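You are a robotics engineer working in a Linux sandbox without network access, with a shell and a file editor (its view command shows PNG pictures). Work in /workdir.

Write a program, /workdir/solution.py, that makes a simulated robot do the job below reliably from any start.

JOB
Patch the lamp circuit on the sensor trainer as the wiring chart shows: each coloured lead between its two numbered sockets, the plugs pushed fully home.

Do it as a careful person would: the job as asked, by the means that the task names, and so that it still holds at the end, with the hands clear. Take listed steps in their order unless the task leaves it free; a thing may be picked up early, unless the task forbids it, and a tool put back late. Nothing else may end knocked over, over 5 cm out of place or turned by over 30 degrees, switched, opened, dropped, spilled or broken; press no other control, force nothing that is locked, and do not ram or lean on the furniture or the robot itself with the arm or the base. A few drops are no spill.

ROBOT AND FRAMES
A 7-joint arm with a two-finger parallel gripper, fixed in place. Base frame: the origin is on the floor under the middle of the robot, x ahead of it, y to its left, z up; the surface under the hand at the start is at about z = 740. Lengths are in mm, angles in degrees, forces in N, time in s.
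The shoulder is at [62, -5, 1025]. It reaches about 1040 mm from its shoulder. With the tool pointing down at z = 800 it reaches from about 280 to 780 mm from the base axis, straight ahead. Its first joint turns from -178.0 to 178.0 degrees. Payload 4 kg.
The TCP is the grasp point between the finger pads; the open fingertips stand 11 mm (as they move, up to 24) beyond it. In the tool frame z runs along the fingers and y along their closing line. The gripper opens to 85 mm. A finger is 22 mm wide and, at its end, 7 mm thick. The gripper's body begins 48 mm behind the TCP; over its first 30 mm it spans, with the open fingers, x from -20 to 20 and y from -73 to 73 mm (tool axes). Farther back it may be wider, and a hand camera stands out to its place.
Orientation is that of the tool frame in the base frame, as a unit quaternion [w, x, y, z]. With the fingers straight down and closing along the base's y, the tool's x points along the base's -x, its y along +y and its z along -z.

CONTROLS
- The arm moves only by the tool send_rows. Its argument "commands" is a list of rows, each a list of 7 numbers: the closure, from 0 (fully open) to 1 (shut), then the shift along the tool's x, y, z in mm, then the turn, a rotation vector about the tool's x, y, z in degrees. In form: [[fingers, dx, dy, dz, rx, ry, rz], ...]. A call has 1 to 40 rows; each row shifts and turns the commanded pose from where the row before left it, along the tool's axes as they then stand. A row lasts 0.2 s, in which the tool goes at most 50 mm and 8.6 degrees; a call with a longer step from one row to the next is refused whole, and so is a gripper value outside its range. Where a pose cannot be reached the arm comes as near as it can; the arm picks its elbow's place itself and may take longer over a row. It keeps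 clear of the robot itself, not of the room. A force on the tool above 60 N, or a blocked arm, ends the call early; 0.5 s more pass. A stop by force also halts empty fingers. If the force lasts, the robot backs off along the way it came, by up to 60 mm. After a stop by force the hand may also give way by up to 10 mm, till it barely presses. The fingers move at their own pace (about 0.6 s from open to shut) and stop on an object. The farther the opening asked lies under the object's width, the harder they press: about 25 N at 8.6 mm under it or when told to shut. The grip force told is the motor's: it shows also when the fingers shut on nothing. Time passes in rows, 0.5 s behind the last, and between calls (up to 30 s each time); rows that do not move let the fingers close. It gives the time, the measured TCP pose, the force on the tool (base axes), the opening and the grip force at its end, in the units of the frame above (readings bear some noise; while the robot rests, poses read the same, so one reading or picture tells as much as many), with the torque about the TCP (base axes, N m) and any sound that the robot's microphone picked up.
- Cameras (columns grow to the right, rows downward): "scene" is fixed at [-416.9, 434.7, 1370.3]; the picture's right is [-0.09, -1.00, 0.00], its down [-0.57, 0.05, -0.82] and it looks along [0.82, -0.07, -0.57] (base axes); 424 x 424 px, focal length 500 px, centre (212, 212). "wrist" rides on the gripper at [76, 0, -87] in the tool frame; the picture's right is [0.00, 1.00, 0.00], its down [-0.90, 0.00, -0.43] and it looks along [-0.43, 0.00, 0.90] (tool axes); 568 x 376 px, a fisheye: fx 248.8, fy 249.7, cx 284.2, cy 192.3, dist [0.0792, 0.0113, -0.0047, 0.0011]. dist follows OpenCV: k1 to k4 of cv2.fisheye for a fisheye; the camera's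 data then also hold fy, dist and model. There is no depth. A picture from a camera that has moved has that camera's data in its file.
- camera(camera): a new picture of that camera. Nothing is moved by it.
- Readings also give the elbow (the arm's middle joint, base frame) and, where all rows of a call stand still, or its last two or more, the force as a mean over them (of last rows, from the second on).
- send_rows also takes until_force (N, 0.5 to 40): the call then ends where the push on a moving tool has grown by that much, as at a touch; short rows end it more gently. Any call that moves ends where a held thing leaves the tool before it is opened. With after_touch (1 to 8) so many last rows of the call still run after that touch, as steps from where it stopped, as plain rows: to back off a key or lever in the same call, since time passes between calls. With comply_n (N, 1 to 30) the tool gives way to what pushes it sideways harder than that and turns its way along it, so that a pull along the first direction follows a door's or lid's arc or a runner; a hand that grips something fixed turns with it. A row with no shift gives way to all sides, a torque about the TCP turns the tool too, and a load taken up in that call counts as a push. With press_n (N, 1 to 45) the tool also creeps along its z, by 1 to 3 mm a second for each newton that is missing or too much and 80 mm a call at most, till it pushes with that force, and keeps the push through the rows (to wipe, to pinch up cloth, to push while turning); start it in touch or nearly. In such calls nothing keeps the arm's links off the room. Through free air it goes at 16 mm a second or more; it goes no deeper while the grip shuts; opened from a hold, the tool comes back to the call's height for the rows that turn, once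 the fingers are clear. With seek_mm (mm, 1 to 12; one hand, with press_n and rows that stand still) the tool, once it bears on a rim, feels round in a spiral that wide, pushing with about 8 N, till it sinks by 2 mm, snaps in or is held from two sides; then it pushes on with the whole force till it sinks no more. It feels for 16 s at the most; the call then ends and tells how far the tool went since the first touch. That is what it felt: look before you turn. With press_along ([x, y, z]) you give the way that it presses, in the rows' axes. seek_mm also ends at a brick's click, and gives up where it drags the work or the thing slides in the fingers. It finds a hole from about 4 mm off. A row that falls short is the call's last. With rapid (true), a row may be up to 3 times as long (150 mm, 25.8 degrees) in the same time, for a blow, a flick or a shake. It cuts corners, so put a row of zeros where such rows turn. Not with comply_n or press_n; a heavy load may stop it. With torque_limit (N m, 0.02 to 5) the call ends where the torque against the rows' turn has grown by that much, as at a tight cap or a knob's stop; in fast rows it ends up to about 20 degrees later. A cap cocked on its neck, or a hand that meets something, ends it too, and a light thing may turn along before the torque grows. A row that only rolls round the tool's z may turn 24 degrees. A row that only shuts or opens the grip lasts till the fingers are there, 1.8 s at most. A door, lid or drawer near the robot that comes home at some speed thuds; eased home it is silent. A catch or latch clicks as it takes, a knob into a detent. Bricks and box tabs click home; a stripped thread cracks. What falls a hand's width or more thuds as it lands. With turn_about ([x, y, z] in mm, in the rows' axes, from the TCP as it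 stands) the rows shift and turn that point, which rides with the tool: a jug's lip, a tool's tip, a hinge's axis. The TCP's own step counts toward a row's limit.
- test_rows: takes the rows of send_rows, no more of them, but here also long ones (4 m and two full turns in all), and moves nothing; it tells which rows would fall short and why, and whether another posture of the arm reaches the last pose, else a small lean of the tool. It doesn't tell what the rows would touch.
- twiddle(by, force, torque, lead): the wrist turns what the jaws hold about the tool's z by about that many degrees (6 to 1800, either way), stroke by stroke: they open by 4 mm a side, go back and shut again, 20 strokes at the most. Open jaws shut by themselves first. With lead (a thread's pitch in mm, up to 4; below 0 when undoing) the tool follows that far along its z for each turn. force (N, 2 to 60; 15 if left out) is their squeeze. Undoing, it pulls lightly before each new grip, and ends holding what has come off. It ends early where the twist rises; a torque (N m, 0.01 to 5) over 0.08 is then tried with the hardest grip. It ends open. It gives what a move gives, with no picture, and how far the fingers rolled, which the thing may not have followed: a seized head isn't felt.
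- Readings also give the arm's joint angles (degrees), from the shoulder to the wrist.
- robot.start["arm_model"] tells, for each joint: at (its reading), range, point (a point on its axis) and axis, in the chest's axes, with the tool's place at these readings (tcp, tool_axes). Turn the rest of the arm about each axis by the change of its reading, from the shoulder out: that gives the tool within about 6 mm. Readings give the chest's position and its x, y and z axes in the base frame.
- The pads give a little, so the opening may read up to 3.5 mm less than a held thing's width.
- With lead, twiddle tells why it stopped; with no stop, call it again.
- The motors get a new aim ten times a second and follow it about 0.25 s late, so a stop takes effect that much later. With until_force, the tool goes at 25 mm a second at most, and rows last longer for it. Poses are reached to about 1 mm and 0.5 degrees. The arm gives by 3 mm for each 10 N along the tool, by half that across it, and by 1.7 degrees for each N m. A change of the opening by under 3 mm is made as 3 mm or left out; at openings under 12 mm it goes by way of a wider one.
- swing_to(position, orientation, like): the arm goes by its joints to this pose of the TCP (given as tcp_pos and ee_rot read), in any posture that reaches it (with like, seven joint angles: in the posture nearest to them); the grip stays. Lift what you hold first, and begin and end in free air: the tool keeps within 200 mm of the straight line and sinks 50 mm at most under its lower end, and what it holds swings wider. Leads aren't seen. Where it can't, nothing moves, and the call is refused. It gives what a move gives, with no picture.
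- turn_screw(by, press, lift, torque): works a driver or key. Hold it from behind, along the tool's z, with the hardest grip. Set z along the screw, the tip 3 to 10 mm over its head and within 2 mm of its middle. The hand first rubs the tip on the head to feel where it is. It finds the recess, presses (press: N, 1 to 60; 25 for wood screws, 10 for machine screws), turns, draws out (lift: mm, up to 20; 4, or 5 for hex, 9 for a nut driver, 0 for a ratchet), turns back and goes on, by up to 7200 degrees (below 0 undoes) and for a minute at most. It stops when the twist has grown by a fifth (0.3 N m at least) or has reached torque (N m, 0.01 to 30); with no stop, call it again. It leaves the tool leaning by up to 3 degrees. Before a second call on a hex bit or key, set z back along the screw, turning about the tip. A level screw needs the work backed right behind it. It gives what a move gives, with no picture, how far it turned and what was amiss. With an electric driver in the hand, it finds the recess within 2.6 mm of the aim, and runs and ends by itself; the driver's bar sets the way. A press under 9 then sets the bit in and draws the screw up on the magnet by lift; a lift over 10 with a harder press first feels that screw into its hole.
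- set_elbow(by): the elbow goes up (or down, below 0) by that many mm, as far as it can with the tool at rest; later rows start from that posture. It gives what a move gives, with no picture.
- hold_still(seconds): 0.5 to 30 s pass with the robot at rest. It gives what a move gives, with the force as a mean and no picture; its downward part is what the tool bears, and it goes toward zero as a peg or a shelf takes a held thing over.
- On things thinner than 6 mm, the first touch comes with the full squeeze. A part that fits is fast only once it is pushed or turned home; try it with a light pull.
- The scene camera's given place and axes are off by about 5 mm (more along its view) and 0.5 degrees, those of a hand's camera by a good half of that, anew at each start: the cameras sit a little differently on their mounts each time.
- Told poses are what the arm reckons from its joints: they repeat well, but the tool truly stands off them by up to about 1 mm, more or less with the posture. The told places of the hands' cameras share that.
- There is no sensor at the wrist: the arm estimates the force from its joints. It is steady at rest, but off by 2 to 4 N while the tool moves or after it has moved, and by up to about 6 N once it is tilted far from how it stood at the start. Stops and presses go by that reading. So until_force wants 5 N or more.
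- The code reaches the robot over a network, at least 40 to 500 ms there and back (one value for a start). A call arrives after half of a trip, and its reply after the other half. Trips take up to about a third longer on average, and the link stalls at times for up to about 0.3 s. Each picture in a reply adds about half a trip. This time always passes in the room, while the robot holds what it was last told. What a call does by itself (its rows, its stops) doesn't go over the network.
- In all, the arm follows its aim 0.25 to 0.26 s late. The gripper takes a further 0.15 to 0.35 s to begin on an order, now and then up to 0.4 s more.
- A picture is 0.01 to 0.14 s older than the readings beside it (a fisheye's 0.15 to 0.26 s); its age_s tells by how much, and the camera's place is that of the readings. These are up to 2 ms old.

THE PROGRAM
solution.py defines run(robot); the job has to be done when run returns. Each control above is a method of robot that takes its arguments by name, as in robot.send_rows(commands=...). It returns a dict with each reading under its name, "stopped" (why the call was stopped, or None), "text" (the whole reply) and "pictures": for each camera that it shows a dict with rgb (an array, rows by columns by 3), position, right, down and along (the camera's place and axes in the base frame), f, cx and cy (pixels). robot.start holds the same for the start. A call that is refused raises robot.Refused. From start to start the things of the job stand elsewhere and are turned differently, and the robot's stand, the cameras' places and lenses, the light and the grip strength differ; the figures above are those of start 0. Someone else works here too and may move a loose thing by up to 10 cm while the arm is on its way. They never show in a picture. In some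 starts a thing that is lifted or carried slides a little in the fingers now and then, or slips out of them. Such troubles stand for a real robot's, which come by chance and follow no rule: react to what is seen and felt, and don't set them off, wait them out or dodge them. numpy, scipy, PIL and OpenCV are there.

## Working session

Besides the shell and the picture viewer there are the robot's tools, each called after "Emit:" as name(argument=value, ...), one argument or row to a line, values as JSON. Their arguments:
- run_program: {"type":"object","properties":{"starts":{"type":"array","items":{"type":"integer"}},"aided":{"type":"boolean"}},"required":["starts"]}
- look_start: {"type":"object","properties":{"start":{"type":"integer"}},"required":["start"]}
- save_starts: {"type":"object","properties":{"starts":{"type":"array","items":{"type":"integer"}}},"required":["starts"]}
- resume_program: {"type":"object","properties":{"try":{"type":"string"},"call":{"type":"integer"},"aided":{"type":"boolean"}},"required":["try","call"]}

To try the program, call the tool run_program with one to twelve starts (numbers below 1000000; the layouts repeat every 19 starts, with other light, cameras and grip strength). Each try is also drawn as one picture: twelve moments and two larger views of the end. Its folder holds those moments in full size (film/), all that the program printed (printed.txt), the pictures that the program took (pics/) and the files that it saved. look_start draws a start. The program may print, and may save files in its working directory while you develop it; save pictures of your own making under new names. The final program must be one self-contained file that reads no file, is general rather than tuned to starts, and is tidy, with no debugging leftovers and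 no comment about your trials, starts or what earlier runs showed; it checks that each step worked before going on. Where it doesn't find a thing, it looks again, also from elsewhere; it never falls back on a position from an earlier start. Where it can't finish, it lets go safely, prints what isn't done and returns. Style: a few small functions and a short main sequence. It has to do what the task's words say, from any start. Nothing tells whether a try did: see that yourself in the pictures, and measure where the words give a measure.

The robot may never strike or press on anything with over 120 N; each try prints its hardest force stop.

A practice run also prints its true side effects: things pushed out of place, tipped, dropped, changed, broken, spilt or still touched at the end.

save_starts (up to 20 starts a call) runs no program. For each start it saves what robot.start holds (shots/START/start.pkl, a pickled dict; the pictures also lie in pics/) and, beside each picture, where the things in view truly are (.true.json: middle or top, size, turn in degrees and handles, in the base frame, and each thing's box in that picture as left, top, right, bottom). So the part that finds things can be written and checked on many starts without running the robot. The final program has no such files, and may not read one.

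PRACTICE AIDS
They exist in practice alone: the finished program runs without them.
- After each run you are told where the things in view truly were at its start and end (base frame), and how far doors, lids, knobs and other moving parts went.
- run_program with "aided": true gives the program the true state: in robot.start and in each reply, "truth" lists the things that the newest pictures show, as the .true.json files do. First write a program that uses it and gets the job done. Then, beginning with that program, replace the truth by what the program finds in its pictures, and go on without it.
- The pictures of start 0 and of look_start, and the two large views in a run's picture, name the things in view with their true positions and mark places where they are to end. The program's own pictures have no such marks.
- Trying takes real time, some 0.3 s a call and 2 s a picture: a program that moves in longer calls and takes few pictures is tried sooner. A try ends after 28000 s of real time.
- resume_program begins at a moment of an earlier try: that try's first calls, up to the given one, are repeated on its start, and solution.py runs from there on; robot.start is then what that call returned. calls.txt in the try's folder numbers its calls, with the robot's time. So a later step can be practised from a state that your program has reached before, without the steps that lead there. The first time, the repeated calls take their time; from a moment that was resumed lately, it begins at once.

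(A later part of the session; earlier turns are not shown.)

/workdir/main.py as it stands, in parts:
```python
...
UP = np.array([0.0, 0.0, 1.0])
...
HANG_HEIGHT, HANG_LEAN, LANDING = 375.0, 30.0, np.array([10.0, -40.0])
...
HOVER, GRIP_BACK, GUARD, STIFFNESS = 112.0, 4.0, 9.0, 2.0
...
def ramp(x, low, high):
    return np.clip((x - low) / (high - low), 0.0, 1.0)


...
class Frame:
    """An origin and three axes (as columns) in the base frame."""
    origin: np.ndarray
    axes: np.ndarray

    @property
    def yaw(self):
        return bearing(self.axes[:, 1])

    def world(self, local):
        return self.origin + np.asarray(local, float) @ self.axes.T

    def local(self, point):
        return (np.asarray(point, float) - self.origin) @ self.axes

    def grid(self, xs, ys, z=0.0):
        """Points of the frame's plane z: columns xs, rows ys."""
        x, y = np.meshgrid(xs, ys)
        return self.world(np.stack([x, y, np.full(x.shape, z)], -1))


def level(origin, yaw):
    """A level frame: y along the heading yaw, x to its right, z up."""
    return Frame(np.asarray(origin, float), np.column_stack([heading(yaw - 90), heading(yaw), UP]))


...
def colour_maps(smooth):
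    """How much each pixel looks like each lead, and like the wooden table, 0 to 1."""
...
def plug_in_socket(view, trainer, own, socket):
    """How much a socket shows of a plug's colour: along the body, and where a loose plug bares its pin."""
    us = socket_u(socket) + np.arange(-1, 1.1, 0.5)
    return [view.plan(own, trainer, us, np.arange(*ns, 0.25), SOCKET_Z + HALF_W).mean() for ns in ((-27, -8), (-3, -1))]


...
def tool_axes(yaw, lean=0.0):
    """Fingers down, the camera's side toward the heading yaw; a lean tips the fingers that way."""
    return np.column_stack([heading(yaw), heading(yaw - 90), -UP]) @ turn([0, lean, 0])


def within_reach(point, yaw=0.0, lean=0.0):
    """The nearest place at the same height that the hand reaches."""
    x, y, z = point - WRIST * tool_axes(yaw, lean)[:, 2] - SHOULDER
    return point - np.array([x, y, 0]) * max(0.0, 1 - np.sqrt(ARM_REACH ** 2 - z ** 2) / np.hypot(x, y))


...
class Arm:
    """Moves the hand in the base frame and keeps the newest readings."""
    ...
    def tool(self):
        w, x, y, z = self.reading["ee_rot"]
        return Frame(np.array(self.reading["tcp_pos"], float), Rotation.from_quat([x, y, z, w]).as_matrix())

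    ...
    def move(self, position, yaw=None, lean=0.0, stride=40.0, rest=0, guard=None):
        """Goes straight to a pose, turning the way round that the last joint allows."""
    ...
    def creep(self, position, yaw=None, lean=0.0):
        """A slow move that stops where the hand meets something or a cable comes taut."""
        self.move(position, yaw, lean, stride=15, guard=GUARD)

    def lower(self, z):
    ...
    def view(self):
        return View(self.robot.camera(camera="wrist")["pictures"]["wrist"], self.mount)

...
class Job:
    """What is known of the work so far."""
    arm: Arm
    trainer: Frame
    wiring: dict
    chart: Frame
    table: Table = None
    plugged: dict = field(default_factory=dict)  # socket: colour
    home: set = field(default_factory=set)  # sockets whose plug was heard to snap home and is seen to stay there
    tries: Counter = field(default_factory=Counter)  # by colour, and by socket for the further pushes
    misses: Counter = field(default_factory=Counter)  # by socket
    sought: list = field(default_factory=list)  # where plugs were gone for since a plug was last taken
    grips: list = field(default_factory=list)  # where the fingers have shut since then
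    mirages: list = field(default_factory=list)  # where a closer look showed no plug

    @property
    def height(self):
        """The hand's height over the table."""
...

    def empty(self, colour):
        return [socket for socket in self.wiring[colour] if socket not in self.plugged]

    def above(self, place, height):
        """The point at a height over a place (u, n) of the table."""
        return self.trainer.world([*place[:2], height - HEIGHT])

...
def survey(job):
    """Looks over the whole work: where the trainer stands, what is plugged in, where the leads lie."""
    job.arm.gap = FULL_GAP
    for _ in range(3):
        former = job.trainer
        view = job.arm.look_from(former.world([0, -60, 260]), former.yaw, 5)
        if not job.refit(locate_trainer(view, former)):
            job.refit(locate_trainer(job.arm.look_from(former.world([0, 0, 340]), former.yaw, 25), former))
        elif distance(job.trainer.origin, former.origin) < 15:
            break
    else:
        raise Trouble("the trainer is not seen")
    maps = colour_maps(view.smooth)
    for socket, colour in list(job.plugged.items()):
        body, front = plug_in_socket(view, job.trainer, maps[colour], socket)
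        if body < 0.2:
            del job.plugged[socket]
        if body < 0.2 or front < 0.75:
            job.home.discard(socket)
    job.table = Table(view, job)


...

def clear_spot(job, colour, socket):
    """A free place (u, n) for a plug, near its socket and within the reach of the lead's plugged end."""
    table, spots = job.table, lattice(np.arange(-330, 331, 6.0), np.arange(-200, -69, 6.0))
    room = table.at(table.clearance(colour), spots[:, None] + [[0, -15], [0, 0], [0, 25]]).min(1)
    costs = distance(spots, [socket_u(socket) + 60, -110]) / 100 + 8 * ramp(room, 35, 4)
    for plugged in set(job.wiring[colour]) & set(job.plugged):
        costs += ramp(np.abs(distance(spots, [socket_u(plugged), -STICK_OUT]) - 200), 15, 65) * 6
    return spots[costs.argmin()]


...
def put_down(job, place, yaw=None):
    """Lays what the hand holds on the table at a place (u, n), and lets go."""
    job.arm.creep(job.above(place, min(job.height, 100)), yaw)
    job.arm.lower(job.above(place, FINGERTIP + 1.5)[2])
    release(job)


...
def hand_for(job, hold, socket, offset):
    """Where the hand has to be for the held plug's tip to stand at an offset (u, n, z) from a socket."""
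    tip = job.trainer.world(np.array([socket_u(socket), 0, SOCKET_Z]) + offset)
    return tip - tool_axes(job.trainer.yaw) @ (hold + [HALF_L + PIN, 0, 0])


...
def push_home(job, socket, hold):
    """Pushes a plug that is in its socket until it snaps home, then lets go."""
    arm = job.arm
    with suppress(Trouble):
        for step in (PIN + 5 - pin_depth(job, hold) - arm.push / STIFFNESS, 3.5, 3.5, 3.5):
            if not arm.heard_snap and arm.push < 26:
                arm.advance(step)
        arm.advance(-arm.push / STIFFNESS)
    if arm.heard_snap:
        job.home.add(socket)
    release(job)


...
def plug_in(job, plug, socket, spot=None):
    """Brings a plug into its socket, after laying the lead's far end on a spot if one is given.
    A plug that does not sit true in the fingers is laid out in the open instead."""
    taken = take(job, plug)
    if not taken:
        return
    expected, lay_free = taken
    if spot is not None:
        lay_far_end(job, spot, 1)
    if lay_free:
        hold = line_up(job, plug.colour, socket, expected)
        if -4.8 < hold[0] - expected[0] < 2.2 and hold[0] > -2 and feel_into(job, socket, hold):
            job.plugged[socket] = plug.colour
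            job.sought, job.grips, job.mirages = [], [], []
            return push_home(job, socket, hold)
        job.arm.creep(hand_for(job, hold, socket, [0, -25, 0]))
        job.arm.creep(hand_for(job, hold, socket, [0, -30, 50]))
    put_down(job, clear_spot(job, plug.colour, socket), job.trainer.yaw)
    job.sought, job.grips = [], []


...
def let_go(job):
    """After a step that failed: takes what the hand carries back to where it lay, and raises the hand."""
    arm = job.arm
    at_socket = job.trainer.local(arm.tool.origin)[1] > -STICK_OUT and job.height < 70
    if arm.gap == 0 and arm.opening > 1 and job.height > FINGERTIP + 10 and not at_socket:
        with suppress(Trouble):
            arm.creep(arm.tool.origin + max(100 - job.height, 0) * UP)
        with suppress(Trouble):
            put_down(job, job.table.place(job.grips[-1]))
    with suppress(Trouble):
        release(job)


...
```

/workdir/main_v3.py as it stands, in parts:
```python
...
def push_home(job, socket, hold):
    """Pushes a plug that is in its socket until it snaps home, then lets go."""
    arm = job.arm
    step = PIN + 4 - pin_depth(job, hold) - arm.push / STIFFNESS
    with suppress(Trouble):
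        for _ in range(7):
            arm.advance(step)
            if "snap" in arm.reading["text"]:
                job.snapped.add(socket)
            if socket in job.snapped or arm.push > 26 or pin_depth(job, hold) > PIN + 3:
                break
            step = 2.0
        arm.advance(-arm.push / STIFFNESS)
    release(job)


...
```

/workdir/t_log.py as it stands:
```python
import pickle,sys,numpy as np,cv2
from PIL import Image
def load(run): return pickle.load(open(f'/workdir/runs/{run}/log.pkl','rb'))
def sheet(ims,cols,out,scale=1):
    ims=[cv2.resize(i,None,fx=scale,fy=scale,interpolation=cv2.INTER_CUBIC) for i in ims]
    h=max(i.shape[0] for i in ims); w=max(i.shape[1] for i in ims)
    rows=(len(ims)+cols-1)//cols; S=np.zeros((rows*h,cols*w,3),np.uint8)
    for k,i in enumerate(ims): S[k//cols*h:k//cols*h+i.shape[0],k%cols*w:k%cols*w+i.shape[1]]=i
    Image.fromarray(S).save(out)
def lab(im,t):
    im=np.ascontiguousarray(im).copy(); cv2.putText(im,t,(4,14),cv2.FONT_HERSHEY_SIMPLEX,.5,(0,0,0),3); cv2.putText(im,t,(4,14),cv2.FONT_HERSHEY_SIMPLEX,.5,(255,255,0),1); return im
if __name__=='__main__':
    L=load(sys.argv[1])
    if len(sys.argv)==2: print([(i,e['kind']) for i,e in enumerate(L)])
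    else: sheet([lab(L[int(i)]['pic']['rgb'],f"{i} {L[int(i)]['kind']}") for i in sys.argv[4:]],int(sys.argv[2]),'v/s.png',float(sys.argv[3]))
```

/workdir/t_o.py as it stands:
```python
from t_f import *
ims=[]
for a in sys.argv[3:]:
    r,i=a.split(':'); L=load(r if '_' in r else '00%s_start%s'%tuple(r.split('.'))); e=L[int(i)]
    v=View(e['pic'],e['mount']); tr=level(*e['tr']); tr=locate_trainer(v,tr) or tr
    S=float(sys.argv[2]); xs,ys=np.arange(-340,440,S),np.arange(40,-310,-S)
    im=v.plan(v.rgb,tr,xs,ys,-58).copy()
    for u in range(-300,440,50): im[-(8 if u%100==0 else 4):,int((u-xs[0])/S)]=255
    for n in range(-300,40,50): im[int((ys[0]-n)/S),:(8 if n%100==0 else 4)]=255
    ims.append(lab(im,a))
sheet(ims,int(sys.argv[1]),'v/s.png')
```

```bash
cd /workdir; ls; for r in 010_start87 011_start87; do echo "== $r"; diff <(cat main.py) runs/$r/solution.py | tail -45 | cut -c1-200; cat runs/$r/printed.txt | cut -c1-400 | head -50; done
```

```text
__pycache__
cam.py
core.py
dev.py
exp1.py
exp2.py
fronts.pkl
lay.pkl
lib0.py
main.py
main_v1.py
main_v2.py
main_v3.py
main_v4.py
mk.sh
mont.py
part_chart.py
pics
runs
shots
solution.py
start0
t_a.py
t_b.py
t_c.py
t_col.py
t_d.py
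t_e.py
t_f.py
t_find.py
t_find2.py
t_g.py
t_h.py
t_i.py
t_j.py
t_k.py
t_l.py
t_log.py
t_m.py
t_n.py
t_n2.py
t_o.py
t_p.py
t_plug.py
t_prof.py
t_q.py
t_r.py
t_s.py
t_t.py
t_top.py
t_u.py
t_v.py
t_w.py
t_x.py
tr.py
tr2.sh
v
== 010_start87
<         beyond = np.array([overreach(job.above(place, 130)) for place in plugs])
---
>         beyond = np.array([distance(point, within_reach(point)) for point in (job.above(p, 130) for p in plugs)])
862c838
<     """Whether the hand reaches a site and, gripping there, stays clear of the trainer and the chart."""
---
>     """Whether the hand, gripping at a site, stays clear of the trainer and the chart."""
865,866c841
<     return not (overreach(site.origin + HOVER * UP) > 16
<                 or (np.abs(links - [0, DEPTH / 2]) < [LENGTH / 2, DEPTH / 2]).all(-1).any()
---
>     return not ((np.abs(links - [0, DEPTH / 2]) < [LENGTH / 2, DEPTH / 2]).all(-1).any()
935,936c910
<     arm.move(arm.tool.origin + 4 * UP)
<     arm.creep(arm.tool.origin - length * heading(site.yaw))
---
>     arm.move(arm.tool.origin - length * heading(site.yaw) + 4 * UP, stride=15, guard=6)
948c922
<     arm.move(site.origin + HOVER * UP, site.yaw)
---
>     arm.move(site.origin + 112 * UP, site.yaw)
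969,972c943
<         try:
<             arm.creep(within_reach(job.above(place, height), yaw, HANG_LEAN), yaw, HANG_LEAN)
<         except OutOfReach:
<             arm.creep(within_reach(job.above(place, height)), yaw)
---
>         arm.creep(within_reach(job.above(place, height), yaw, HANG_LEAN), yaw, HANG_LEAN)
1139a1111,1126
> 
> def run(robot):
>     r = robot.start
>     print({k: r[k] for k in ("tcp_pos", "joint angles", "elbow", "finger_gap")})
>     arm = Arm.__new__(Arm); arm.robot, arm.reading, arm.gap, arm.heard_snap = robot, r, 0, False
>     tr = level([385, 476.9, 803.5], 51.15)
>     send = Arm.send
>     def tsend(self, steps, rest=0, guard=None):
>         print("TEST", robot.test_rows(commands=[[1, *map(float, s)] for s in steps][:40])["text"][:500])
>         try: send(self, steps, rest, guard)
>         finally: print("SENT", self.reading["text"][:600].replace("\n", " | "))
>     Arm.send = tsend
>     for k in range(3):
>         try:
>             arm.creep(tr.world([-104, -152, 313]), tr.yaw, 30); break
>         except Trouble as t: print("trouble", t, tr.local(arm.tool.origin).round(), arm.reading["joint angles"])
{'tcp_pos': [140.2, 546.2, 1116.7], 'joint angles': [96.4, 15.7, 5.9, 82.5, 19.8, 59.6, -46.7], 'elbow': [52.9, 114.0, 1430.1], 'finger_gap': 10.9}
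TEST would fall short: row 1, 2, 3, 4, 5, 6, 7, 8, 9, 10 (row 1: the arm would meet the robot's body; short by 10.0 mm and 0.0 degrees; another posture of the arm reaches the last pose)
SENT time: 133.9 | tcp_pos: [142.1, 542.7, 1116.7] | ee_rot: [-0.114, 0.87, 0.42, 0.232] | contact_force: [-0.9, 2.9, -2.1] | moment: [-0.16, -0.32, -0.21] | finger_gap: 10.9 | gripper_force: 35.2 | joint angles: [96.0, 15.1, 5.8, 83.4, 19.6, 59.1, -45.9] | elbow: [53.9, 110.2, 1431.1] | out of reach, approached as far as the arm can: row 1 (row 1: the arm would meet the robot's body; short by 10.
trouble a place is out of reach [-230. -101.  313.] [96.0, 15.1, 5.8, 83.4, 19.6, 59.1, -45.9]
TEST would fall short: row 1, 2, 3, 4, 5, 6, 7, 8, 9, 10 (row 1: the arm would meet the robot's body; short by 14.0 mm and 0.0 degrees; another posture of the arm reaches the last pose)
SENT time: 134.9 | tcp_pos: [142.1, 542.8, 1116.4] | ee_rot: [-0.114, 0.87, 0.42, 0.231] | contact_force: [-0.9, 2.8, -2.2] | moment: [-0.13, -0.32, -0.2] | finger_gap: 10.9 | gripper_force: 35.3 | joint angles: [96.0, 15.1, 5.8, 83.3, 19.6, 59.1, -46.0] | elbow: [53.9, 110.2, 1431.1] | out of reach, approached as far as the arm can: row 1 (row 1: the arm would meet the robot's body; short by 14.0
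trouble a place is out of reach [-231. -101.  313.] [96.0, 15.1, 5.8, 83.3, 19.6, 59.1, -46.0]
TEST would fall short: row 1, 2, 3, 4, 5, 6, 7, 8, 9, 10 (row 1: the arm would meet the robot's body; short by 14.0 mm and 0.0 degrees; another posture of the arm reaches the last pose)
SENT time: 135.9 | tcp_pos: [142.0, 542.8, 1116.5] | ee_rot: [-0.114, 0.87, 0.42, 0.232] | contact_force: [-0.9, 2.9, -2.1] | moment: [-0.14, -0.32, -0.22] | finger_gap: 10.9 | gripper_force: 34.6 | joint angles: [96.0, 15.1, 5.8, 83.3, 19.6, 59.1, -45.9] | elbow: [53.9, 110.2, 1431.1] | out of reach, approached as far as the arm can: row 1 (row 1: the arm would meet the robot's body; short by 14.
trouble a place is out of reach [-231. -101.  313.] [96.0, 15.1, 5.8, 83.3, 19.6, 59.1, -45.9]
== 011_start87
<     return not (overreach(site.origin + HOVER * UP) > 16
<                 or (np.abs(links - [0, DEPTH / 2]) < [LENGTH / 2, DEPTH / 2]).all(-1).any()
---
>     return not ((np.abs(links - [0, DEPTH / 2]) < [LENGTH / 2, DEPTH / 2]).all(-1).any()
935,936c910
<     arm.move(arm.tool.origin + 4 * UP)
<     arm.creep(arm.tool.origin - length * heading(site.yaw))
---
>     arm.move(arm.tool.origin - length * heading(site.yaw) + 4 * UP, stride=15, guard=6)
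948c922
<     arm.move(site.origin + HOVER * UP, site.yaw)
---
>     arm.move(site.origin + 112 * UP, site.yaw)
969,972c943
<         try:
<             arm.creep(within_reach(job.above(place, height), yaw, HANG_LEAN), yaw, HANG_LEAN)
<         except OutOfReach:
<             arm.creep(within_reach(job.above(place, height)), yaw)
---
>         arm.creep(within_reach(job.above(place, height), yaw, HANG_LEAN), yaw, HANG_LEAN)
1139a1111,1134
> 
> def run(robot):
>     r = robot.start
>     arm = Arm.__new__(Arm); arm.robot, arm.reading, arm.gap, arm.heard_snap = robot, r, 0, False
>     tr = level([385, 476.9, 803.5], 51.15)
>     send = Arm.send
>     def tsend(self, steps, rest=0, guard=None):
>         t = robot.test_rows(commands=[[1, *map(float, s)] for s in steps][:40])["text"]
>         out.append("ok" if "fall short" not in t else t[t.find("row"):][:7] + ("B" if "body" in t else "?"))
>         raise Trouble
>     Arm.send = tsend
>     for name, d, lean in (("+x", (100, 0, 0), 30), ("-y", (0, -100, 0), 30), ("+y", (0, 80, 0), 30), ("-x", (-80, 0, 0), 30), ("dn", (0, 0, -100), 30),
>                           ("x-y", (70, -120, 0), 30), ("x-y0", (70, -120, 0), 0), ("x-y15", (70, -120, 0), 15), ("2x-y", (140, -120, 0), 30)):
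>         out = []
>         with suppress(Trouble): arm.creep(arm.tool.origin + d, tr.yaw, lean)
>         print(name, out[0], end="; ")
>     Arm.send = send
>     print(r["elbow"], r["joint angles"])
>     for k in range(4):
>         try:
>             arm.creep(tr.world([-104, -152, 313]), tr.yaw, 30); print("got there", arm.reading["elbow"], arm.reading["joint angles"]); break
>         except Trouble as t:
>             arm.reading = robot.set_elbow(by=-15)
>             print("short", tr.local(arm.tool.origin).round(), arm.reading["elbow"], arm.reading["joint angles"], arm.reading["time"])
+x ok; -y row 1, B; +y ok; -x row 3, B; dn ok; x-y row 1, B; x-y0 ok; x-y15 row 1, B; 2x-y row 1, B; [52.9, 114.0, 1430.1] [96.4, 15.7, 5.9, 82.5, 19.8, 59.6, -46.7]
short [-231. -101.  313.] [53.9, 110.2, 1431.1] [96.0, 15.1, 5.8, 83.4, 19.6, 59.0, -46.0] 136.0
short [-231. -101.  313.] [53.9, 110.2, 1431.1] [96.0, 15.1, 5.8, 83.4, 19.6, 59.0, -46.0] 137.9
short [-231. -101.  313.] [53.9, 110.2, 1431.1] [96.0, 15.1, 5.8, 83.4, 19.6, 59.0, -46.0] 139.7
short [-231. -101.  313.] [53.9, 110.2, 1431.1] [96.0, 15.1, 5.8, 83.4, 19.6, 59.0, -46.0] 141.5
```

```bash
cd /workdir; cp main.py main_v5.py; { cat main.py; cat <<'X'

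def run(robot):
    r = robot.start
    print({k: r[k] for k in ("tcp_pos", "joint angles", "elbow", "finger_gap")})
    arm = Arm.__new__(Arm); arm.robot, arm.reading, arm.gap, arm.heard_snap = robot, r, 0, False
    tr = level([349.7, 436.4, 803.7], 42.73)
    job = Job(arm, tr, {}, tr)
    send = Arm.send
    def tsend(self, steps, rest=0, guard=None):
        print("TEST", robot.test_rows(commands=[[1, *map(float, s)] for s in steps][:40])["text"][:400])
        try: send(self, steps, rest, guard)
        finally:
            t = self.reading["text"]
            print("SENT", tr.local(arm.tool.origin).round(), self.reading["joint angles"], self.reading["elbow"], t[t.find("elbow"):][:420].replace("\n", " | "))
    Arm.send = tsend
    aim = hand_for(job, np.array([2.9, 0, 20.3]), 2, [0, -25, 50])
    for k in range(3):
        try:
            arm.creep(aim, tr.yaw); print("got there"); break
        except Trouble as t: print("trouble", t)
    else:
        x, y, z, w = Rotation.from_matrix(arm.tool.axes).as_quat()
        for like in ([50, 20, 0, 100, 0, 60, 0],):
            try:
                arm.reading = robot.swing_to(position=list(map(float, arm.tool.origin)), orientation=[w, x, y, z], like=like)
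                print("SWUNG", arm.reading["text"][:700].replace("\n", " | "))
            except robot.Refused as e: print("refused", e)
        try:
            arm.creep(aim, tr.yaw); print("got there")
        except Trouble as t: print("trouble", t)
X
} > solution.py; python3 -c "import solution"; python3 - <<'X'
import pickle,numpy as np
np.set_printoptions(precision=1,suppress=True,linewidth=200)
s=pickle.load(open('/workdir/shots/0/start.pkl','rb'))
print(s['arm_model'])
from t_log import *
import glob
for r in sorted(glob.glob('runs/012_*')):
    L=load(r[5:]); J=np.array([e['reading']['joint angles'] for e in L])
    print(r[5:],'j1',J[:,0].min(),J[:,0].max(),'j2',J[:,1].min(),J[:,1].max(),'j3',J[:,2].min(),J[:,2].max(),'j5',J[:,4].min(),J[:,4].max(),'j7',J[:,6].min(),J[:,6].max())
X
```

```text
{'at': [25.31, 24.16, -14.14, 75.98, 5.8, 80.56, 140.75], 'range': [[-175.0, 175.0], [-126.0, 126.0], [-175.0, 175.0], [2.0, 145.0], [-175.0, 175.0], [-117.0, 117.0], [-175.0, 175.0]], 'point': [[60.0, 0.0, -128.4], [62.3, -4.9, 0.0], [142.9, 26.2, 191.9], [216.8, 68.0, 384.5], [372.2, 203.0, 351.0], [453.0, 269.2, 333.6], [452.9, 269.3, 166.1]], 'axis': [[0.0, 0.0, 1.0], [-0.4276, 0.904, 0.0], [-0.37, -0.175, -0.9124], [-0.6161, 0.7813, 0.1], [-0.7643, -0.6236, 0.1641], [-0.6322, 0.7748, 0.0003], [0.0002, -0.0002, 1.0]], 'slides': [False, False, False, False, False, False, False], 'tcp': [452.8, 269.4, 24.1], 'tool_axes': [[-1.0, 0.0007, 0.0002], [0.0007, 1.0, 0.0002], [-0.0002, 0.0002, -1.0]]}
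012_start101 j1 13.4 90.6 j2 15.8 48.6 j3 -38.1 47.8 j5 -33.6 28.7 j7 -79.6 67.8
012_start103 j1 18.4 79.9 j2 25.6 67.4 j3 -14.4 23.7 j5 -18.4 12.8 j7 -100.4 65.9
012_start105 j1 -155.7 -92.7 j2 -70.9 -28.9 j3 -149.1 -107.2 j5 -58.0 -29.2 j7 -59.7 98.8
012_start106 j1 10.8 89.9 j2 15.8 49.2 j3 -31.4 27.6 j5 -19.5 24.3 j7 -83.5 62.8
012_start107 j1 21.9 99.2 j2 30.6 63.5 j3 -14.3 42.0 j5 -35.5 11.5 j7 -83.5 74.4
012_start108 j1 4.9 56.5 j2 26.5 61.3 j3 -29.6 12.6 j5 -10.1 25.8 j7 -76.3 79.4
012_start109 j1 30.5 87.2 j2 29.0 64.9 j3 5.5 47.0 j5 -36.5 -4.8 j7 -80.8 77.4
012_start112 j1 14.2 65.7 j2 12.3 57.0 j3 -22.8 52.1 j5 -39.8 17.9 j7 -58.4 88.2
012_start113 j1 27.0 86.4 j2 20.9 56.1 j3 -11.4 38.6 j5 -31.2 8.2 j7 -71.9 79.8
012_start95 j1 -134.9 98.3 j2 -71.7 56.2 j3 -168.9 44.1 j5 -72.2 52.1 j7 -78.2 83.2
012_start98 j1 9.0 72.0 j2 29.4 64.7 j3 -26.2 4.1 j5 -3.7 23.2 j7 -92.2 66.8
012_start99 j1 31.9 85.1 j2 24.0 60.1 j3 -20.7 34.6 j5 -29.3 17.3 j7 -120.9 71.4
```

Emit:
resume_program(
  try="012_start95",
  call=83,
)

```text
start 95: the program ran to its end; ended at 218 s after 9 calls; force stops 0; side effects: tr black plug is still touched; picture: runs/013_start95/film.png
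truly, at the start (base frame, mm): red patch lead middle [274.0, 185.0, 744.0]; red plug middle [314.0, 272.0, 745.0], turned -40.0 degrees; red plug middle [350.0, 234.0, 745.0], turned -39.0 degrees; purple patch lead middle [89.0, 414.0, 743.0]; purple plug middle [100.0, 508.0, 745.0], turned -24.0 degrees; purple plug middle [154.0, 483.0, 745.0], turned -25.0 degrees; green patch lead middle [332.0, 136.0, 743.0]; green plug middle [397.0, 203.0, 745.0], turned -62.0 degrees; green plug middle [425.0, 150.0, 745.0], turned -62.0 degrees; black patch lead middle [144.0, 288.0, 742.0]; black plug middle [204.0, 360.0, 745.0], turned -58.0 degrees; black plug middle [235.0, 309.0, 746.0], turned -58.0 degrees; blue patch lead middle [263.0, 307.0, 743.0]; blue plug middle [309.0, 373.0, 745.0], turned -34.0 degrees; blue plug middle [359.0, 340.0, 745.0], turned -34.0 degrees; sensor trainer middle [378.0, 461.0, 779.0], turned -47.0 degrees
truly, at the end (base frame, mm): red patch lead middle [274.0, 185.0, 744.0]; red plug middle [314.0, 272.0, 745.0], turned -40.0 degrees; red plug middle [350.0, 234.0, 746.0], turned -39.0 degrees; purple patch lead middle [27.0, 364.0, 738.0]; purple plug middle [75.0, 447.0, 746.0], turned -48.0 degrees; purple plug middle [124.0, 386.0, 745.0], turned -63.0 degrees; green patch lead middle [332.0, 136.0, 743.0]; green plug middle [397.0, 203.0, 745.0], turned -62.0 degrees; green plug middle [425.0, 150.0, 745.0], turned -62.0 degrees; black patch lead middle [258.0, 396.0, 840.0]; black plug middle [288.0, 417.0, 962.0], turned -136.0 degrees; black plug middle [224.0, 312.0, 748.0], turned 71.0 degrees; blue patch lead middle [175.0, 484.0, 758.0]; blue plug middle [227.0, 549.0, 772.0], turned -47.0 degrees; blue plug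 middle [277.0, 494.0, 772.0], turned -47.0 degrees; sensor trainer middle [378.0, 461.0, 779.0], turned -47.0 degrees
mm and 1.0 degrees; another posture of the arm reaches the last pose)
SENT [-27. -72. 176.] [-109.4, -10.7, -173.8, 114.7, 16.5, 30.9, -34.4] [69.1, 80.0, 1437.8] elbow: [69.1, 80.0, 1437.8] | out of reach, approached as far as the arm can: row 2 (row 2: the arm would meet the robot's body; short by 7.0 mm and 1.0 degrees) | joints allow a turn about the tool's z of: [0.0, -210.0] | chest position: [0.1, -0.2, 1024.9] | chest axes: [[1.0, 0.0, 0.0], [0.0, 1.0, 0.0], [0.0, 0.0, 1.0]]
trouble a place is out of reach
TEST would fall short: row 1, 2, 3, 4, 5, 6, 7, 8, 9, 10, 11, 12 (row 1: the arm would meet the robot's body; short by 14.0 mm and 2.0 degrees; another posture of the arm reaches the last pose)
SENT [-27. -72. 176.] [-109.4, -10.7, -173.8, 114.7, 16.5, 30.9, -34.4] [69.1, 80.0, 1437.8] elbow: [69.1, 80.0, 1437.8] | out of reach, approached as far as the arm can: row 1 (row 1: the arm would meet the robot's body; short by 14.0 mm and 2.0 degrees) | joints allow a turn about the tool's z of: [0.0, -210.0] | chest position: [0.1, -0.2, 1024.9] | chest axes: [[1.0, 0.0, 0.0], [0.0, 1.0, 0.0], [0.0, 0.0, 1.0]]
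trouble a place is out of reach
TEST would fall short: row 1, 2, 3, 4, 5, 6, 7, 8, 9, 10, 11, 12 (row 1: the arm would meet the robot's body; short by 14.0 mm and 2.0 degrees; another posture of the arm reaches the last pose)
SENT [-27. -72. 176.] [-109.4, -10.7, -173.8, 114.7, 16.5, 30.9, -34.4] [69.1, 80.0, 1437.8] elbow: [69.1, 80.0, 1437.8] | out of reach, approached as far as the arm can: row 1 (row 1: the arm would meet the robot's body; short by 14.0 mm and 2.0 degrees) | joints allow a turn about the tool's z of: [0.0, -210.0] | chest position: [0.1, -0.2, 1024.9] | chest axes: [[1.0, 0.0, 0.0], [0.0, 1.0, 0.0], [0.0, 0.0, 1.0]]
trouble a place is out of reach
refused it found no way there; nothing moved
TEST would fall short: row 1, 2, 3, 4, 5, 6, 7, 8, 9, 10, 11, 12 (row 1: the arm would meet the robot's body; short by 14.0 mm and 2.0 degrees; another posture of the arm reaches the last pose)
SENT [-27. -72. 176.] [-109.4, -10.7, -173.8, 114.7, 16.5, 30.9, -34.4] [69.1, 80.0, 1437.8] elbow: [69.1, 80.0, 1437.8] | out of reach, approached as far as the arm can: row 1 (row 1: the arm would meet the robot's body; short by 14.0 mm and 2.0 degrees) | joints allow a turn about the tool's z of: [0.0, -210.0] | chest position: [0.1, -0.2, 1024.9] | chest axes: [[1.0, 0.0, 0.0], [0.0, 1.0, 0.0], [0.0, 0.0, 1.0]]
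trouble a place is out of reach
```

```bash
cd /workdir; python3 tr.py 012_start109 | cut -c1-260; python3 t_o.py 2 1.3 012_start109:3 012_start109:24 012_start109:26 012_start109:28 012_start109:31 012_start109:37 012_start109:40 012_start109:42
```

```text
 #0 #1 #2
17: #3 [black(-89,-88,18° 0.73),black(-141,-98,15° 0.72)] ch[(-141,-98,15° ,1] park[256.0,-104.0] #4 site[4,F(-139.8,-104.0,16°),[]] took[[3.4,0.0,20.1],True] lay_far_end
89: #5 [blue(15,-52,-1° 0.83),blue(-46,-50,2° 0.77)] ch[(-46,-50,2° ,1] land[-58.5,-102.0] #6 site[4,F(-44.1,-55.3,-2°),[]] took[[4.1,0.0,20.1],True] lay_far_end up1 #7 #8 hand[3.4,-0.8,20.1] IN snap
151: #9 [blue(-51,-100,-44° 0.88)] ch[(-51,-100,-44° ,-1] #10 site[4,F(-53.8,-103.2,-44°),[]] took[[3.8,0.0,19.3],True] up3 #11 #12 hand[3.9,-0.8,19.3] IN snap
190: #13 [red(-5,-92,-8° 0.91),red(59,-129,-47° 0.82)] ch[(-5,-92,-8° ,1] park[368.0,-176.0] #14 site[4,F(-5.2,-96.1,-8°),[]] took[[3.0,0.0,19.5],True] lay_far_end
259: #15 #16 [black(292,-104,-16° 0.90),black(213,-101,-0° 0.83)] ch[(213,-101,-0° ,1] land[-3.5,-114.0] #17 site[4,F(213.5,-105.6,-2°),[]] took[[3.8,0.0,19.3],True] lay_far_end up2 #18 #19 hand[3.5,-0.7,19.3] IN snap
333: #20 [black(-4,-116,-57° 0.83)] ch[(-4,-116,-57° ,-1] #21 site[4,F(-7.5,-118.5,-56°),[]] took[[5.4,0.0,19.3],True] up6 #22 #23 hand[5.7,-0.5,19.3] IN snap
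372: #24 [green(161,-67,4° 0.74),green(104,-69,-1° 0.73)] ch[(104,-69,-1° ,1] park[208.0,-176.0] #25 site[4,F(102.1,-73.9,2°),[]] took[[3.5,0.0,19.7],True] lay_far_end stop
431: #26 #27 [red(385,-189,-32° 0.97),red(323,-173,-6° 0.81)] ch[(323,-173,-6° ,1] land[70.5,-114.0] #28 site[4,F(324.1,-177.7,-5°),[]] took[[5.1,0.0,19.4],True] lay_far_end up4 #29 #30 hand[3.0,-1.0,19.4] MISS spot[42.0,-128.0] stop
531: #31 #32 [red(61,-118,-27° 0.91),red(36,-125,26° 0.89)] ch[(61,-118,-27° ,1] land[70.5,-114.0] #33 site[-4,F(62.3,-114.8,-26°),[-24,-22,-20,-18,-16]] took[[-4.3,0.0,20.7],False] lay_far_end spot[42.0,-128.0] stop
587: #34 #35 #36 [red(43,-132,-3° 0.81)] ch[(43,-132,-3° ,1] land[70.5,-114.0] #37 site[4,F(44.7,-130.2,-20°),[]] stop !!take the fingers shut on 0.0 mm,not on a plug let_go
612: #38 #39 [red(50,-128,-20° 0.96),red(33,-137,-4° 0.79)] ch[(50,-128,-20° ,1] land[70.5,-114.0] #40 site[-12,F(53.8,-116.8,-18°),.] stop !!take the fingers shut on 0.0 mm,not on a plug let_go
633: #41 [red(18,-138,-4° 0.91),red(44,-128,-20° 0.86)] ch[(18,-138,-4° ,1] land[70.5,-114.0] #42 site[4,F(18.3,-141.6,-4°),[]] stop took[[3.9,0.0,24.3],True] lay_far_end up4 #43 #44 hand[3.5,-0.7,24.3] IN snap
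696: #45 [red(75,-118,-94° 0.87)] ch[(75,-118,-94° ,1] #46 site[4,F(71.2,-117.8,-94°),[]] took[[4.5,0.0,19.3],True] up8 #47 #48 hand[4.7,-1.0,19.3] IN snap
735: #49 #50 [green(164,-173,-0° 0.95),green(245,-174,-18° 0.92)] ch[(164,-173,-0° ,1] #51 site[4,F(164.5,-177.3,-0°),[]] took[[4.1,0.0,20.0],True] up5 #52 #53 hand[3.6,-0.6,20.0] IN snap
783: #54 [green(158,-157,-91° 0.73)] ch[(158,-157,-91° ,-1] #55 site[4,F(153.6,-156.0,-88°),[]] took[[4.0,0.0,19.7],True] up9 #56 #57 hand[3.8,-0.8,19.7] IN snap
824: #58 [purple(-200,-102,-25° 0.73),purple(-255,-79,-22° 0.72)] ch[(-255,-79,-22° ,1] land[181.5,-114.0] #59 site[4,F(-256.7,-80.8,-24°),[]] took[[3.0,0.0,19.8],True] lay_far_end up7 #60 #61 hand[2.2,-1.1,19.8] IN
904: #62 L {7} push_again snap
922: #63 [purple(181,-99,-52° 0.72)] ch[(181,-99,-52° ,-1] #64 site[4,F(176.9,-101.5,-46°),[]] took[[2.9,0.0,19.3],True] up10 #65 #66 hand[2.3,-0.7,19.3] IN snap
960: #67
```

View /workdir/v/s.png

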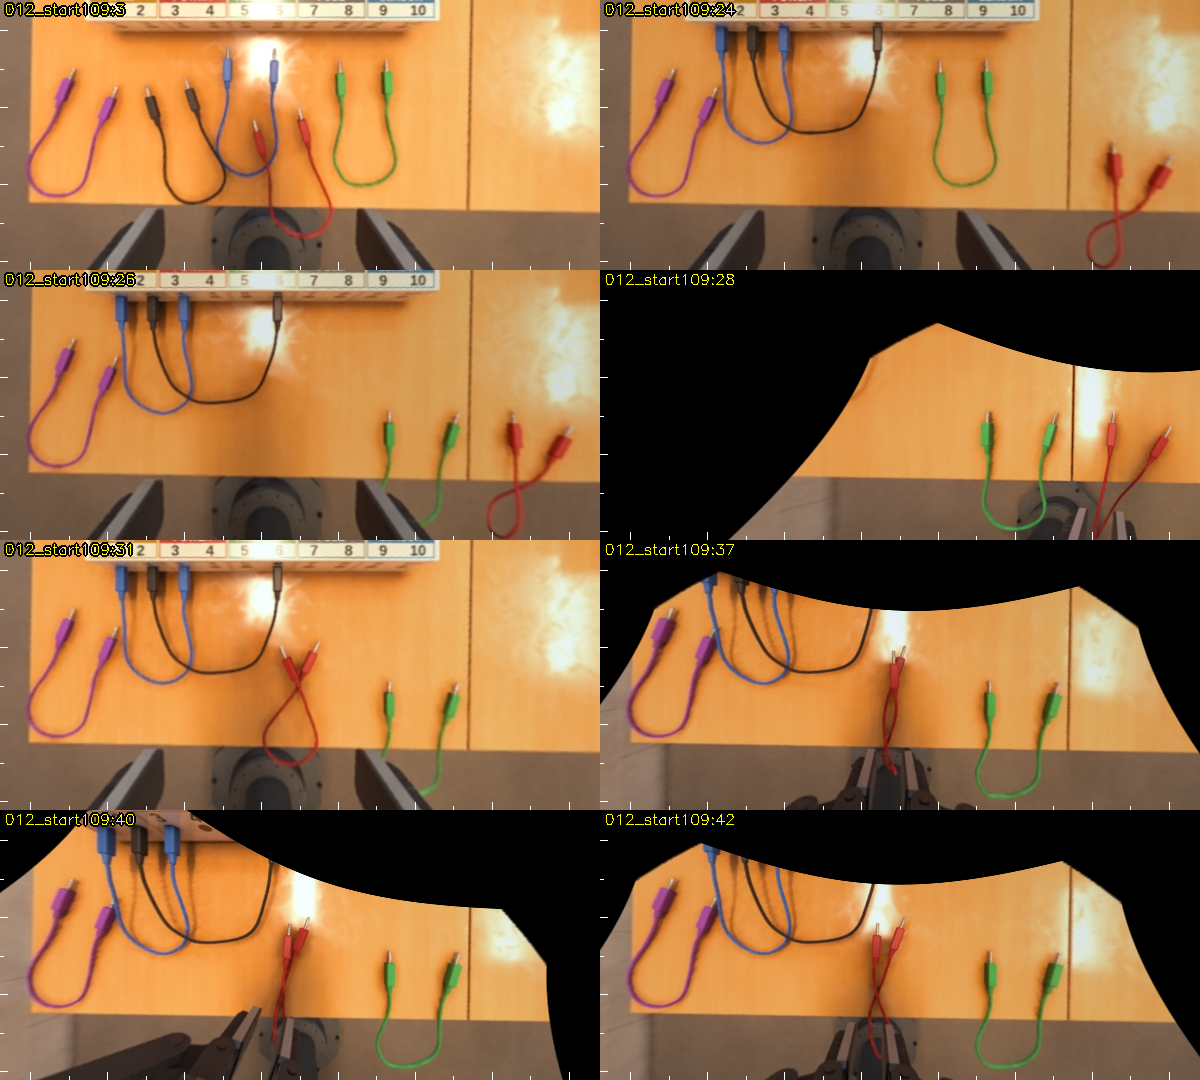

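```bash
cd /workdir; python3 - <<'X'
s=open('main.py').read()
def rep(a,b):
    global s
    assert s.count(a)==1,(s.count(a),a)
    s=s.replace(a,b)
rep('''        """A slow move that stops where the hand meets something or a cable comes taut."""
        self.move(position, yaw, lean, stride=15, guard=GUARD)
''','''        """A slow move that stops where the hand meets something or a cable comes taut. If it falls short,
        the hand is set upright, which draws the elbow away from the robot's body, and goes on like that."""
        try:
            self.move(position, yaw, lean, stride=15, guard=GUARD)
        except OutOfReach:
            for place in (self.tool.origin, position):
                self.move(within_reach(place), yaw, stride=15, guard=GUARD)
''')
rep('''        try:
            arm.creep(within_reach(job.above(place, height), yaw, HANG_LEAN), yaw, HANG_LEAN)
        except OutOfReach:
            arm.creep(within_reach(job.above(place, height)), yaw)
''','''        arm.creep(within_reach(job.above(place, height), yaw, HANG_LEAN), yaw, HANG_LEAN)
''')
rep('''    home: set = field(default_factory=set)  # sockets whose plug was heard to snap home and is seen to stay there
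''','''    snapped: set = field(default_factory=set)  # sockets whose plug was heard to snap home
    bare: set = field(default_factory=set)  # sockets whose plug showed its pin in the newest survey
''')
rep('''    def empty(self, colour):
''','''    @property
    def home(self):
        return self.snapped - self.bare

    def empty(self, colour):
''')
rep('''    maps = colour_maps(view.smooth)
    for socket, colour in list(job.plugged.items()):
        body, front = plug_in_socket(view, job.trainer, maps[colour], socket)
        if body < 0.2:
            del job.plugged[socket]
        if body < 0.2 or front < 0.75:
            job.home.discard(socket)
''','''    maps, job.bare = colour_maps(view.smooth), set()
    for socket, colour in list(job.plugged.items()):
        body, front = plug_in_socket(view, job.trainer, maps[colour], socket)
        if front < 0.35 and body < 0.2:
            del job.plugged[socket]
            job.snapped.discard(socket)
        elif front < 0.35:
            job.bare.add(socket)
''')
rep("        job.home.add(socket)\n","        job.snapped.add(socket)\n")
rep('''def clear_spot(job, colour, socket):
    """A free place (u, n) for a plug, near its socket and within the reach of the lead's plugged end."""
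''','''def clear_spot(job, colour, socket, far):
    """A free place (u, n) for a plug: near its socket, off the spot on which the lead's far end was laid,
    if there is one, and within the reach of its plugged end."""
''')
rep('''    for plugged in set(job.wiring[colour]) & set(job.plugged):
''','''    if far is not None:
        costs += 10 * ramp(np.linalg.norm((spots - far) * [1, 0.4], axis=1), 80, 35)
    for plugged in set(job.wiring[colour]) & set(job.plugged):
''')
rep("clear_spot(job, plug.colour, socket), job","clear_spot(job, plug.colour, socket, spot), job")
rep('''    """After a step that failed: takes what the hand carries back to where it lay, and raises the hand."""
''','''    """After a step that failed: lays what the hand carries where it lay, or else below, and raises the hand."""
''')
rep('''        with suppress(Trouble):
            put_down(job, job.table.place(job.grips[-1]))
    with''','''        u, n = job.table.place(arm.tool.origin)
        for place in (job.table.place(job.grips[-1]), (u, min(n, -70))):
            with suppress(Trouble):
                return put_down(job, place)
    with''')
open('main.py','w').write(s)
X
{ cat main.py; cat <<'X'

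def run(robot):
    r = robot.start
    arm = Arm.__new__(Arm); arm.robot, arm.reading, arm.gap, arm.heard_snap = robot, r, 0, False
    tr = level([349.7, 436.4, 803.7], 42.73)
    job = Job(arm, tr, {}, tr)
    send = Arm.send
    def tsend(self, steps, rest=0, guard=None):
        try: send(self, steps, rest, guard)
        finally:
            t = self.reading["text"]
            print("SENT", tr.local(arm.tool.origin).round(), self.reading["joint angles"], t[t.find("elbow"):][:90].replace("\n", " | "))
    Arm.send = tsend
    aim = hand_for(job, np.array([2.9, 0, 20.3]), 2, [0, -25, 50])
    try:
        arm.creep(aim, tr.yaw); print("got there")
    except Trouble as t: print("trouble", t)
X
} > solution.py; python3 -c "import solution"
```

```text
(no output)
```

Emit:
resume_program(
  try="012_start95",
  call=83,
)

```text
start 95: the program ran to its end; ended at 217 s after 3 calls; force stops 0; side effects: tr black plug is still touched; picture: runs/014_start95/film.png
truly, at the start (base frame, mm): red patch lead middle [274.0, 185.0, 744.0]; red plug middle [314.0, 272.0, 745.0], turned -40.0 degrees; red plug middle [350.0, 234.0, 745.0], turned -39.0 degrees; purple patch lead middle [89.0, 414.0, 743.0]; purple plug middle [100.0, 508.0, 745.0], turned -24.0 degrees; purple plug middle [154.0, 483.0, 745.0], turned -25.0 degrees; green patch lead middle [332.0, 136.0, 743.0]; green plug middle [397.0, 203.0, 745.0], turned -62.0 degrees; green plug middle [425.0, 150.0, 745.0], turned -62.0 degrees; black patch lead middle [144.0, 288.0, 742.0]; black plug middle [204.0, 360.0, 745.0], turned -58.0 degrees; black plug middle [235.0, 309.0, 746.0], turned -58.0 degrees; blue patch lead middle [263.0, 307.0, 743.0]; blue plug middle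 [309.0, 373.0, 745.0], turned -34.0 degrees; blue plug middle [359.0, 340.0, 745.0], turned -34.0 degrees; sensor trainer middle [378.0, 461.0, 779.0], turned -47.0 degrees
truly, at the end (base frame, mm): red patch lead middle [274.0, 185.0, 744.0]; red plug middle [314.0, 272.0, 745.0], turned -40.0 degrees; red plug middle [350.0, 234.0, 746.0], turned -39.0 degrees; purple patch lead middle [27.0, 364.0, 738.0]; purple plug middle [75.0, 447.0, 746.0], turned -48.0 degrees; purple plug middle [124.0, 386.0, 745.0], turned -63.0 degrees; green patch lead middle [332.0, 136.0, 743.0]; green plug middle [397.0, 203.0, 745.0], turned -62.0 degrees; green plug middle [425.0, 150.0, 745.0], turned -62.0 degrees; black patch lead middle [257.0, 396.0, 841.0]; black plug middle [287.0, 417.0, 962.0], turned -137.0 degrees; black plug middle [224.0, 313.0, 748.0], turned 72.0 degrees; blue patch lead middle [175.0, 484.0, 758.0]; blue plug middle [227.0, 549.0, 772.0], turned -47.0 degrees; blue plug middle [277.0, 494.0, 772.0], turned -47.0 degrees; sensor trainer middle [378.0, 461.0, 779.0], turned -47.0 degrees
SENT [-27. -72. 176.] [-107.7, -10.8, -171.9, 114.5, 16.0, 31.0, -33.9] elbow: [67.1, 82.0, 1437.8] | out of reach, approached as far as the arm can: row 2 (row 2: 
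SENT [-27. -72. 176.] [-108.6, -11.2, -172.4, 113.4, 14.3, 32.5, -32.1] elbow: [69.0, 84.0, 1437.0] | out of reach, approached as far as the arm can: row 1 (row 1: 
SENT [-28. -73. 176.] [-108.4, -11.1, -172.4, 113.5, 14.4, 32.5, -32.2] elbow: [69.0, 84.0, 1437.0] | out of reach, approached as far as the arm can: row 1 (row 1: 
trouble a place is out of reach
```

```bash
cd /workdir; { cat main.py; cat <<'X'

def run(robot):
    r = robot.start
    arm = Arm.__new__(Arm); arm.robot, arm.reading, arm.gap, arm.heard_snap = robot, r, 0, False
    tr = level([349.7, 436.4, 803.7], 42.73)
    job = Job(arm, tr, {}, tr)
    send = Arm.send
    aim = hand_for(job, np.array([2.9, 0, 20.3]), 2, [0, -25, 50])
    def tsend(self, steps, rest=0, guard=None):
        t = robot.test_rows(commands=[[1, *map(float, s)] for s in steps][:40])["text"]
        out.append("ok" if "fall short" not in t else t[t.find("row"):][:6] + ("B" if "body" in t else t[t.find("("):][:60]))
        raise Trouble
    def probe():
        Arm.send = tsend
        for name, d, lean in (("+x", (60, 0, 0), 27), ("-y", (0, -60, 0), 27), ("+y", (0, 60, 0), 27), ("-x", (-60, 0, 0), 27), ("dn", (0, 0, -60), 27), ("up", (0, 0, 60), 27),
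                          ("out", (40, 60, 0), 27), ("out0", (40, 60, 0), 0), ("0", (0, 0, 0), 0), ("aim", aim - arm.tool.origin, 0)):
            out.clear()
            with suppress(Trouble): arm.move(arm.tool.origin + d, tr.yaw, lean, stride=15)
            print(name, out[0], end="; ")
        print(arm.reading["elbow"], arm.reading["joint angles"])
        Arm.send = send
    out = []
    probe()
    with suppress(Trouble): arm.move(aim, tr.yaw, stride=15, guard=GUARD)
    probe()
    for by in (-40, 40):
        arm.reading = robot.set_elbow(by=by)
        probe()
    x, y, z, w = Rotation.from_matrix(tool_axes(tr.yaw)).as_quat()
    for like in ([50, 30, 0, 100, 0, 60, 0], None):
        try:
            arm.reading = robot.swing_to(position=list(map(float, aim + 60 * UP)), orientation=[w, x, y, z], **({"like": like} if like else {}))
            print("SWUNG", arm.reading["time"], arm.reading["joint angles"], arm.reading["stopped"]); break
        except robot.Refused as e: print("refused", e)
X
} > solution.py; python3 -c "import solution"
```

```text
(no output)
```

Emit:
resume_program(
  try="012_start95",
  call=83,
)

```text
start 95: the program ran to its end; ended at 219 s after 45 calls; force stops 0; side effects: tr black plug is still touched; picture: runs/015_start95/film.png
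truly, at the start (base frame, mm): red patch lead middle [274.0, 185.0, 744.0]; red plug middle [314.0, 272.0, 745.0], turned -40.0 degrees; red plug middle [350.0, 234.0, 745.0], turned -39.0 degrees; purple patch lead middle [89.0, 414.0, 743.0]; purple plug middle [100.0, 508.0, 745.0], turned -24.0 degrees; purple plug middle [154.0, 483.0, 745.0], turned -25.0 degrees; green patch lead middle [332.0, 136.0, 743.0]; green plug middle [397.0, 203.0, 745.0], turned -62.0 degrees; green plug middle [425.0, 150.0, 745.0], turned -62.0 degrees; black patch lead middle [144.0, 288.0, 742.0]; black plug middle [204.0, 360.0, 745.0], turned -58.0 degrees; black plug middle [235.0, 309.0, 746.0], turned -58.0 degrees; blue patch lead middle [263.0, 307.0, 743.0]; blue plug middle [309.0, 373.0, 745.0], turned -34.0 degrees; blue plug middle [359.0, 340.0, 745.0], turned -34.0 degrees; sensor trainer middle [378.0, 461.0, 779.0], turned -47.0 degrees
truly, at the end (base frame, mm): red patch lead middle [274.0, 185.0, 744.0]; red plug middle [314.0, 272.0, 745.0], turned -40.0 degrees; red plug middle [350.0, 234.0, 746.0], turned -39.0 degrees; purple patch lead middle [27.0, 364.0, 738.0]; purple plug middle [75.0, 447.0, 746.0], turned -48.0 degrees; purple plug middle [124.0, 386.0, 745.0], turned -63.0 degrees; green patch lead middle [332.0, 136.0, 743.0]; green plug middle [397.0, 203.0, 745.0], turned -62.0 degrees; green plug middle [425.0, 150.0, 745.0], turned -62.0 degrees; black patch lead middle [259.0, 394.0, 840.0]; black plug middle [288.0, 417.0, 962.0], turned -137.0 degrees; black plug middle [223.0, 310.0, 748.0], turned 70.0 degrees; blue patch lead middle [175.0, 484.0, 758.0]; blue plug middle [227.0, 549.0, 772.0], turned -47.0 degrees; blue plug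 middle [277.0, 494.0, 772.0], turned -47.0 degrees; sensor trainer middle [378.0, 461.0, 779.0], turned -47.0 degrees
+x ok; -y ok; +y row 3,B; -x ok; dn row 3,B; up ok; out ok; out0 ok; 0 ok; aim row 2,B; [16.9, 78.1, 1436.1] [-71.3, -11.3, -128.8, 116.2, -0.4, 27.9, -17.2]
+x ok; -y ok; +y row 1,B; -x ok; dn row 1,B; up ok; out row 1,B; out0 row 1,B; 0 row 1,B; aim row 1,B; [69.1, 79.0, 1437.8] [-109.7, -10.6, -174.3, 115.0, 17.5, 30.6, -35.4]
+x ok; -y ok; +y row 1,B; -x ok; dn row 1,B; up ok; out row 1,B; out0 row 1,B; 0 row 1,B; aim row 1,B; [69.1, 79.0, 1437.8] [-109.6, -10.6, -174.3, 115.0, 17.5, 30.6, -35.4]
+x ok; -y ok; +y row 1,B; -x ok; dn row 1,B; up ok; out row 1,B; out0 row 1,B; 0 row 1,B; aim row 1,B; [69.1, 79.0, 1437.8] [-109.6, -10.6, -174.3, 115.0, 17.5, 30.6, -35.4]
refused it found no way there; nothing moved
refused it found no way there; nothing moved
```

```bash
cd /workdir; cat runs/015_start95/printed.txt
```

```text
+x ok; -y ok; +y row 3,B; -x ok; dn row 3,B; up ok; out ok; out0 ok; 0 ok; aim row 2,B; [16.9, 78.1, 1436.1] [-71.3, -11.3, -128.8, 116.2, -0.4, 27.9, -17.2]
+x ok; -y ok; +y row 1,B; -x ok; dn row 1,B; up ok; out row 1,B; out0 row 1,B; 0 row 1,B; aim row 1,B; [69.1, 79.0, 1437.8] [-109.7, -10.6, -174.3, 115.0, 17.5, 30.6, -35.4]
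+x ok; -y ok; +y row 1,B; -x ok; dn row 1,B; up ok; out row 1,B; out0 row 1,B; 0 row 1,B; aim row 1,B; [69.1, 79.0, 1437.8] [-109.6, -10.6, -174.3, 115.0, 17.5, 30.6, -35.4]
+x ok; -y ok; +y row 1,B; -x ok; dn row 1,B; up ok; out row 1,B; out0 row 1,B; 0 row 1,B; aim row 1,B; [69.1, 79.0, 1437.8] [-109.6, -10.6, -174.3, 115.0, 17.5, 30.6, -35.4]
refused it found no way there; nothing moved
refused it found no way there; nothing moved
```

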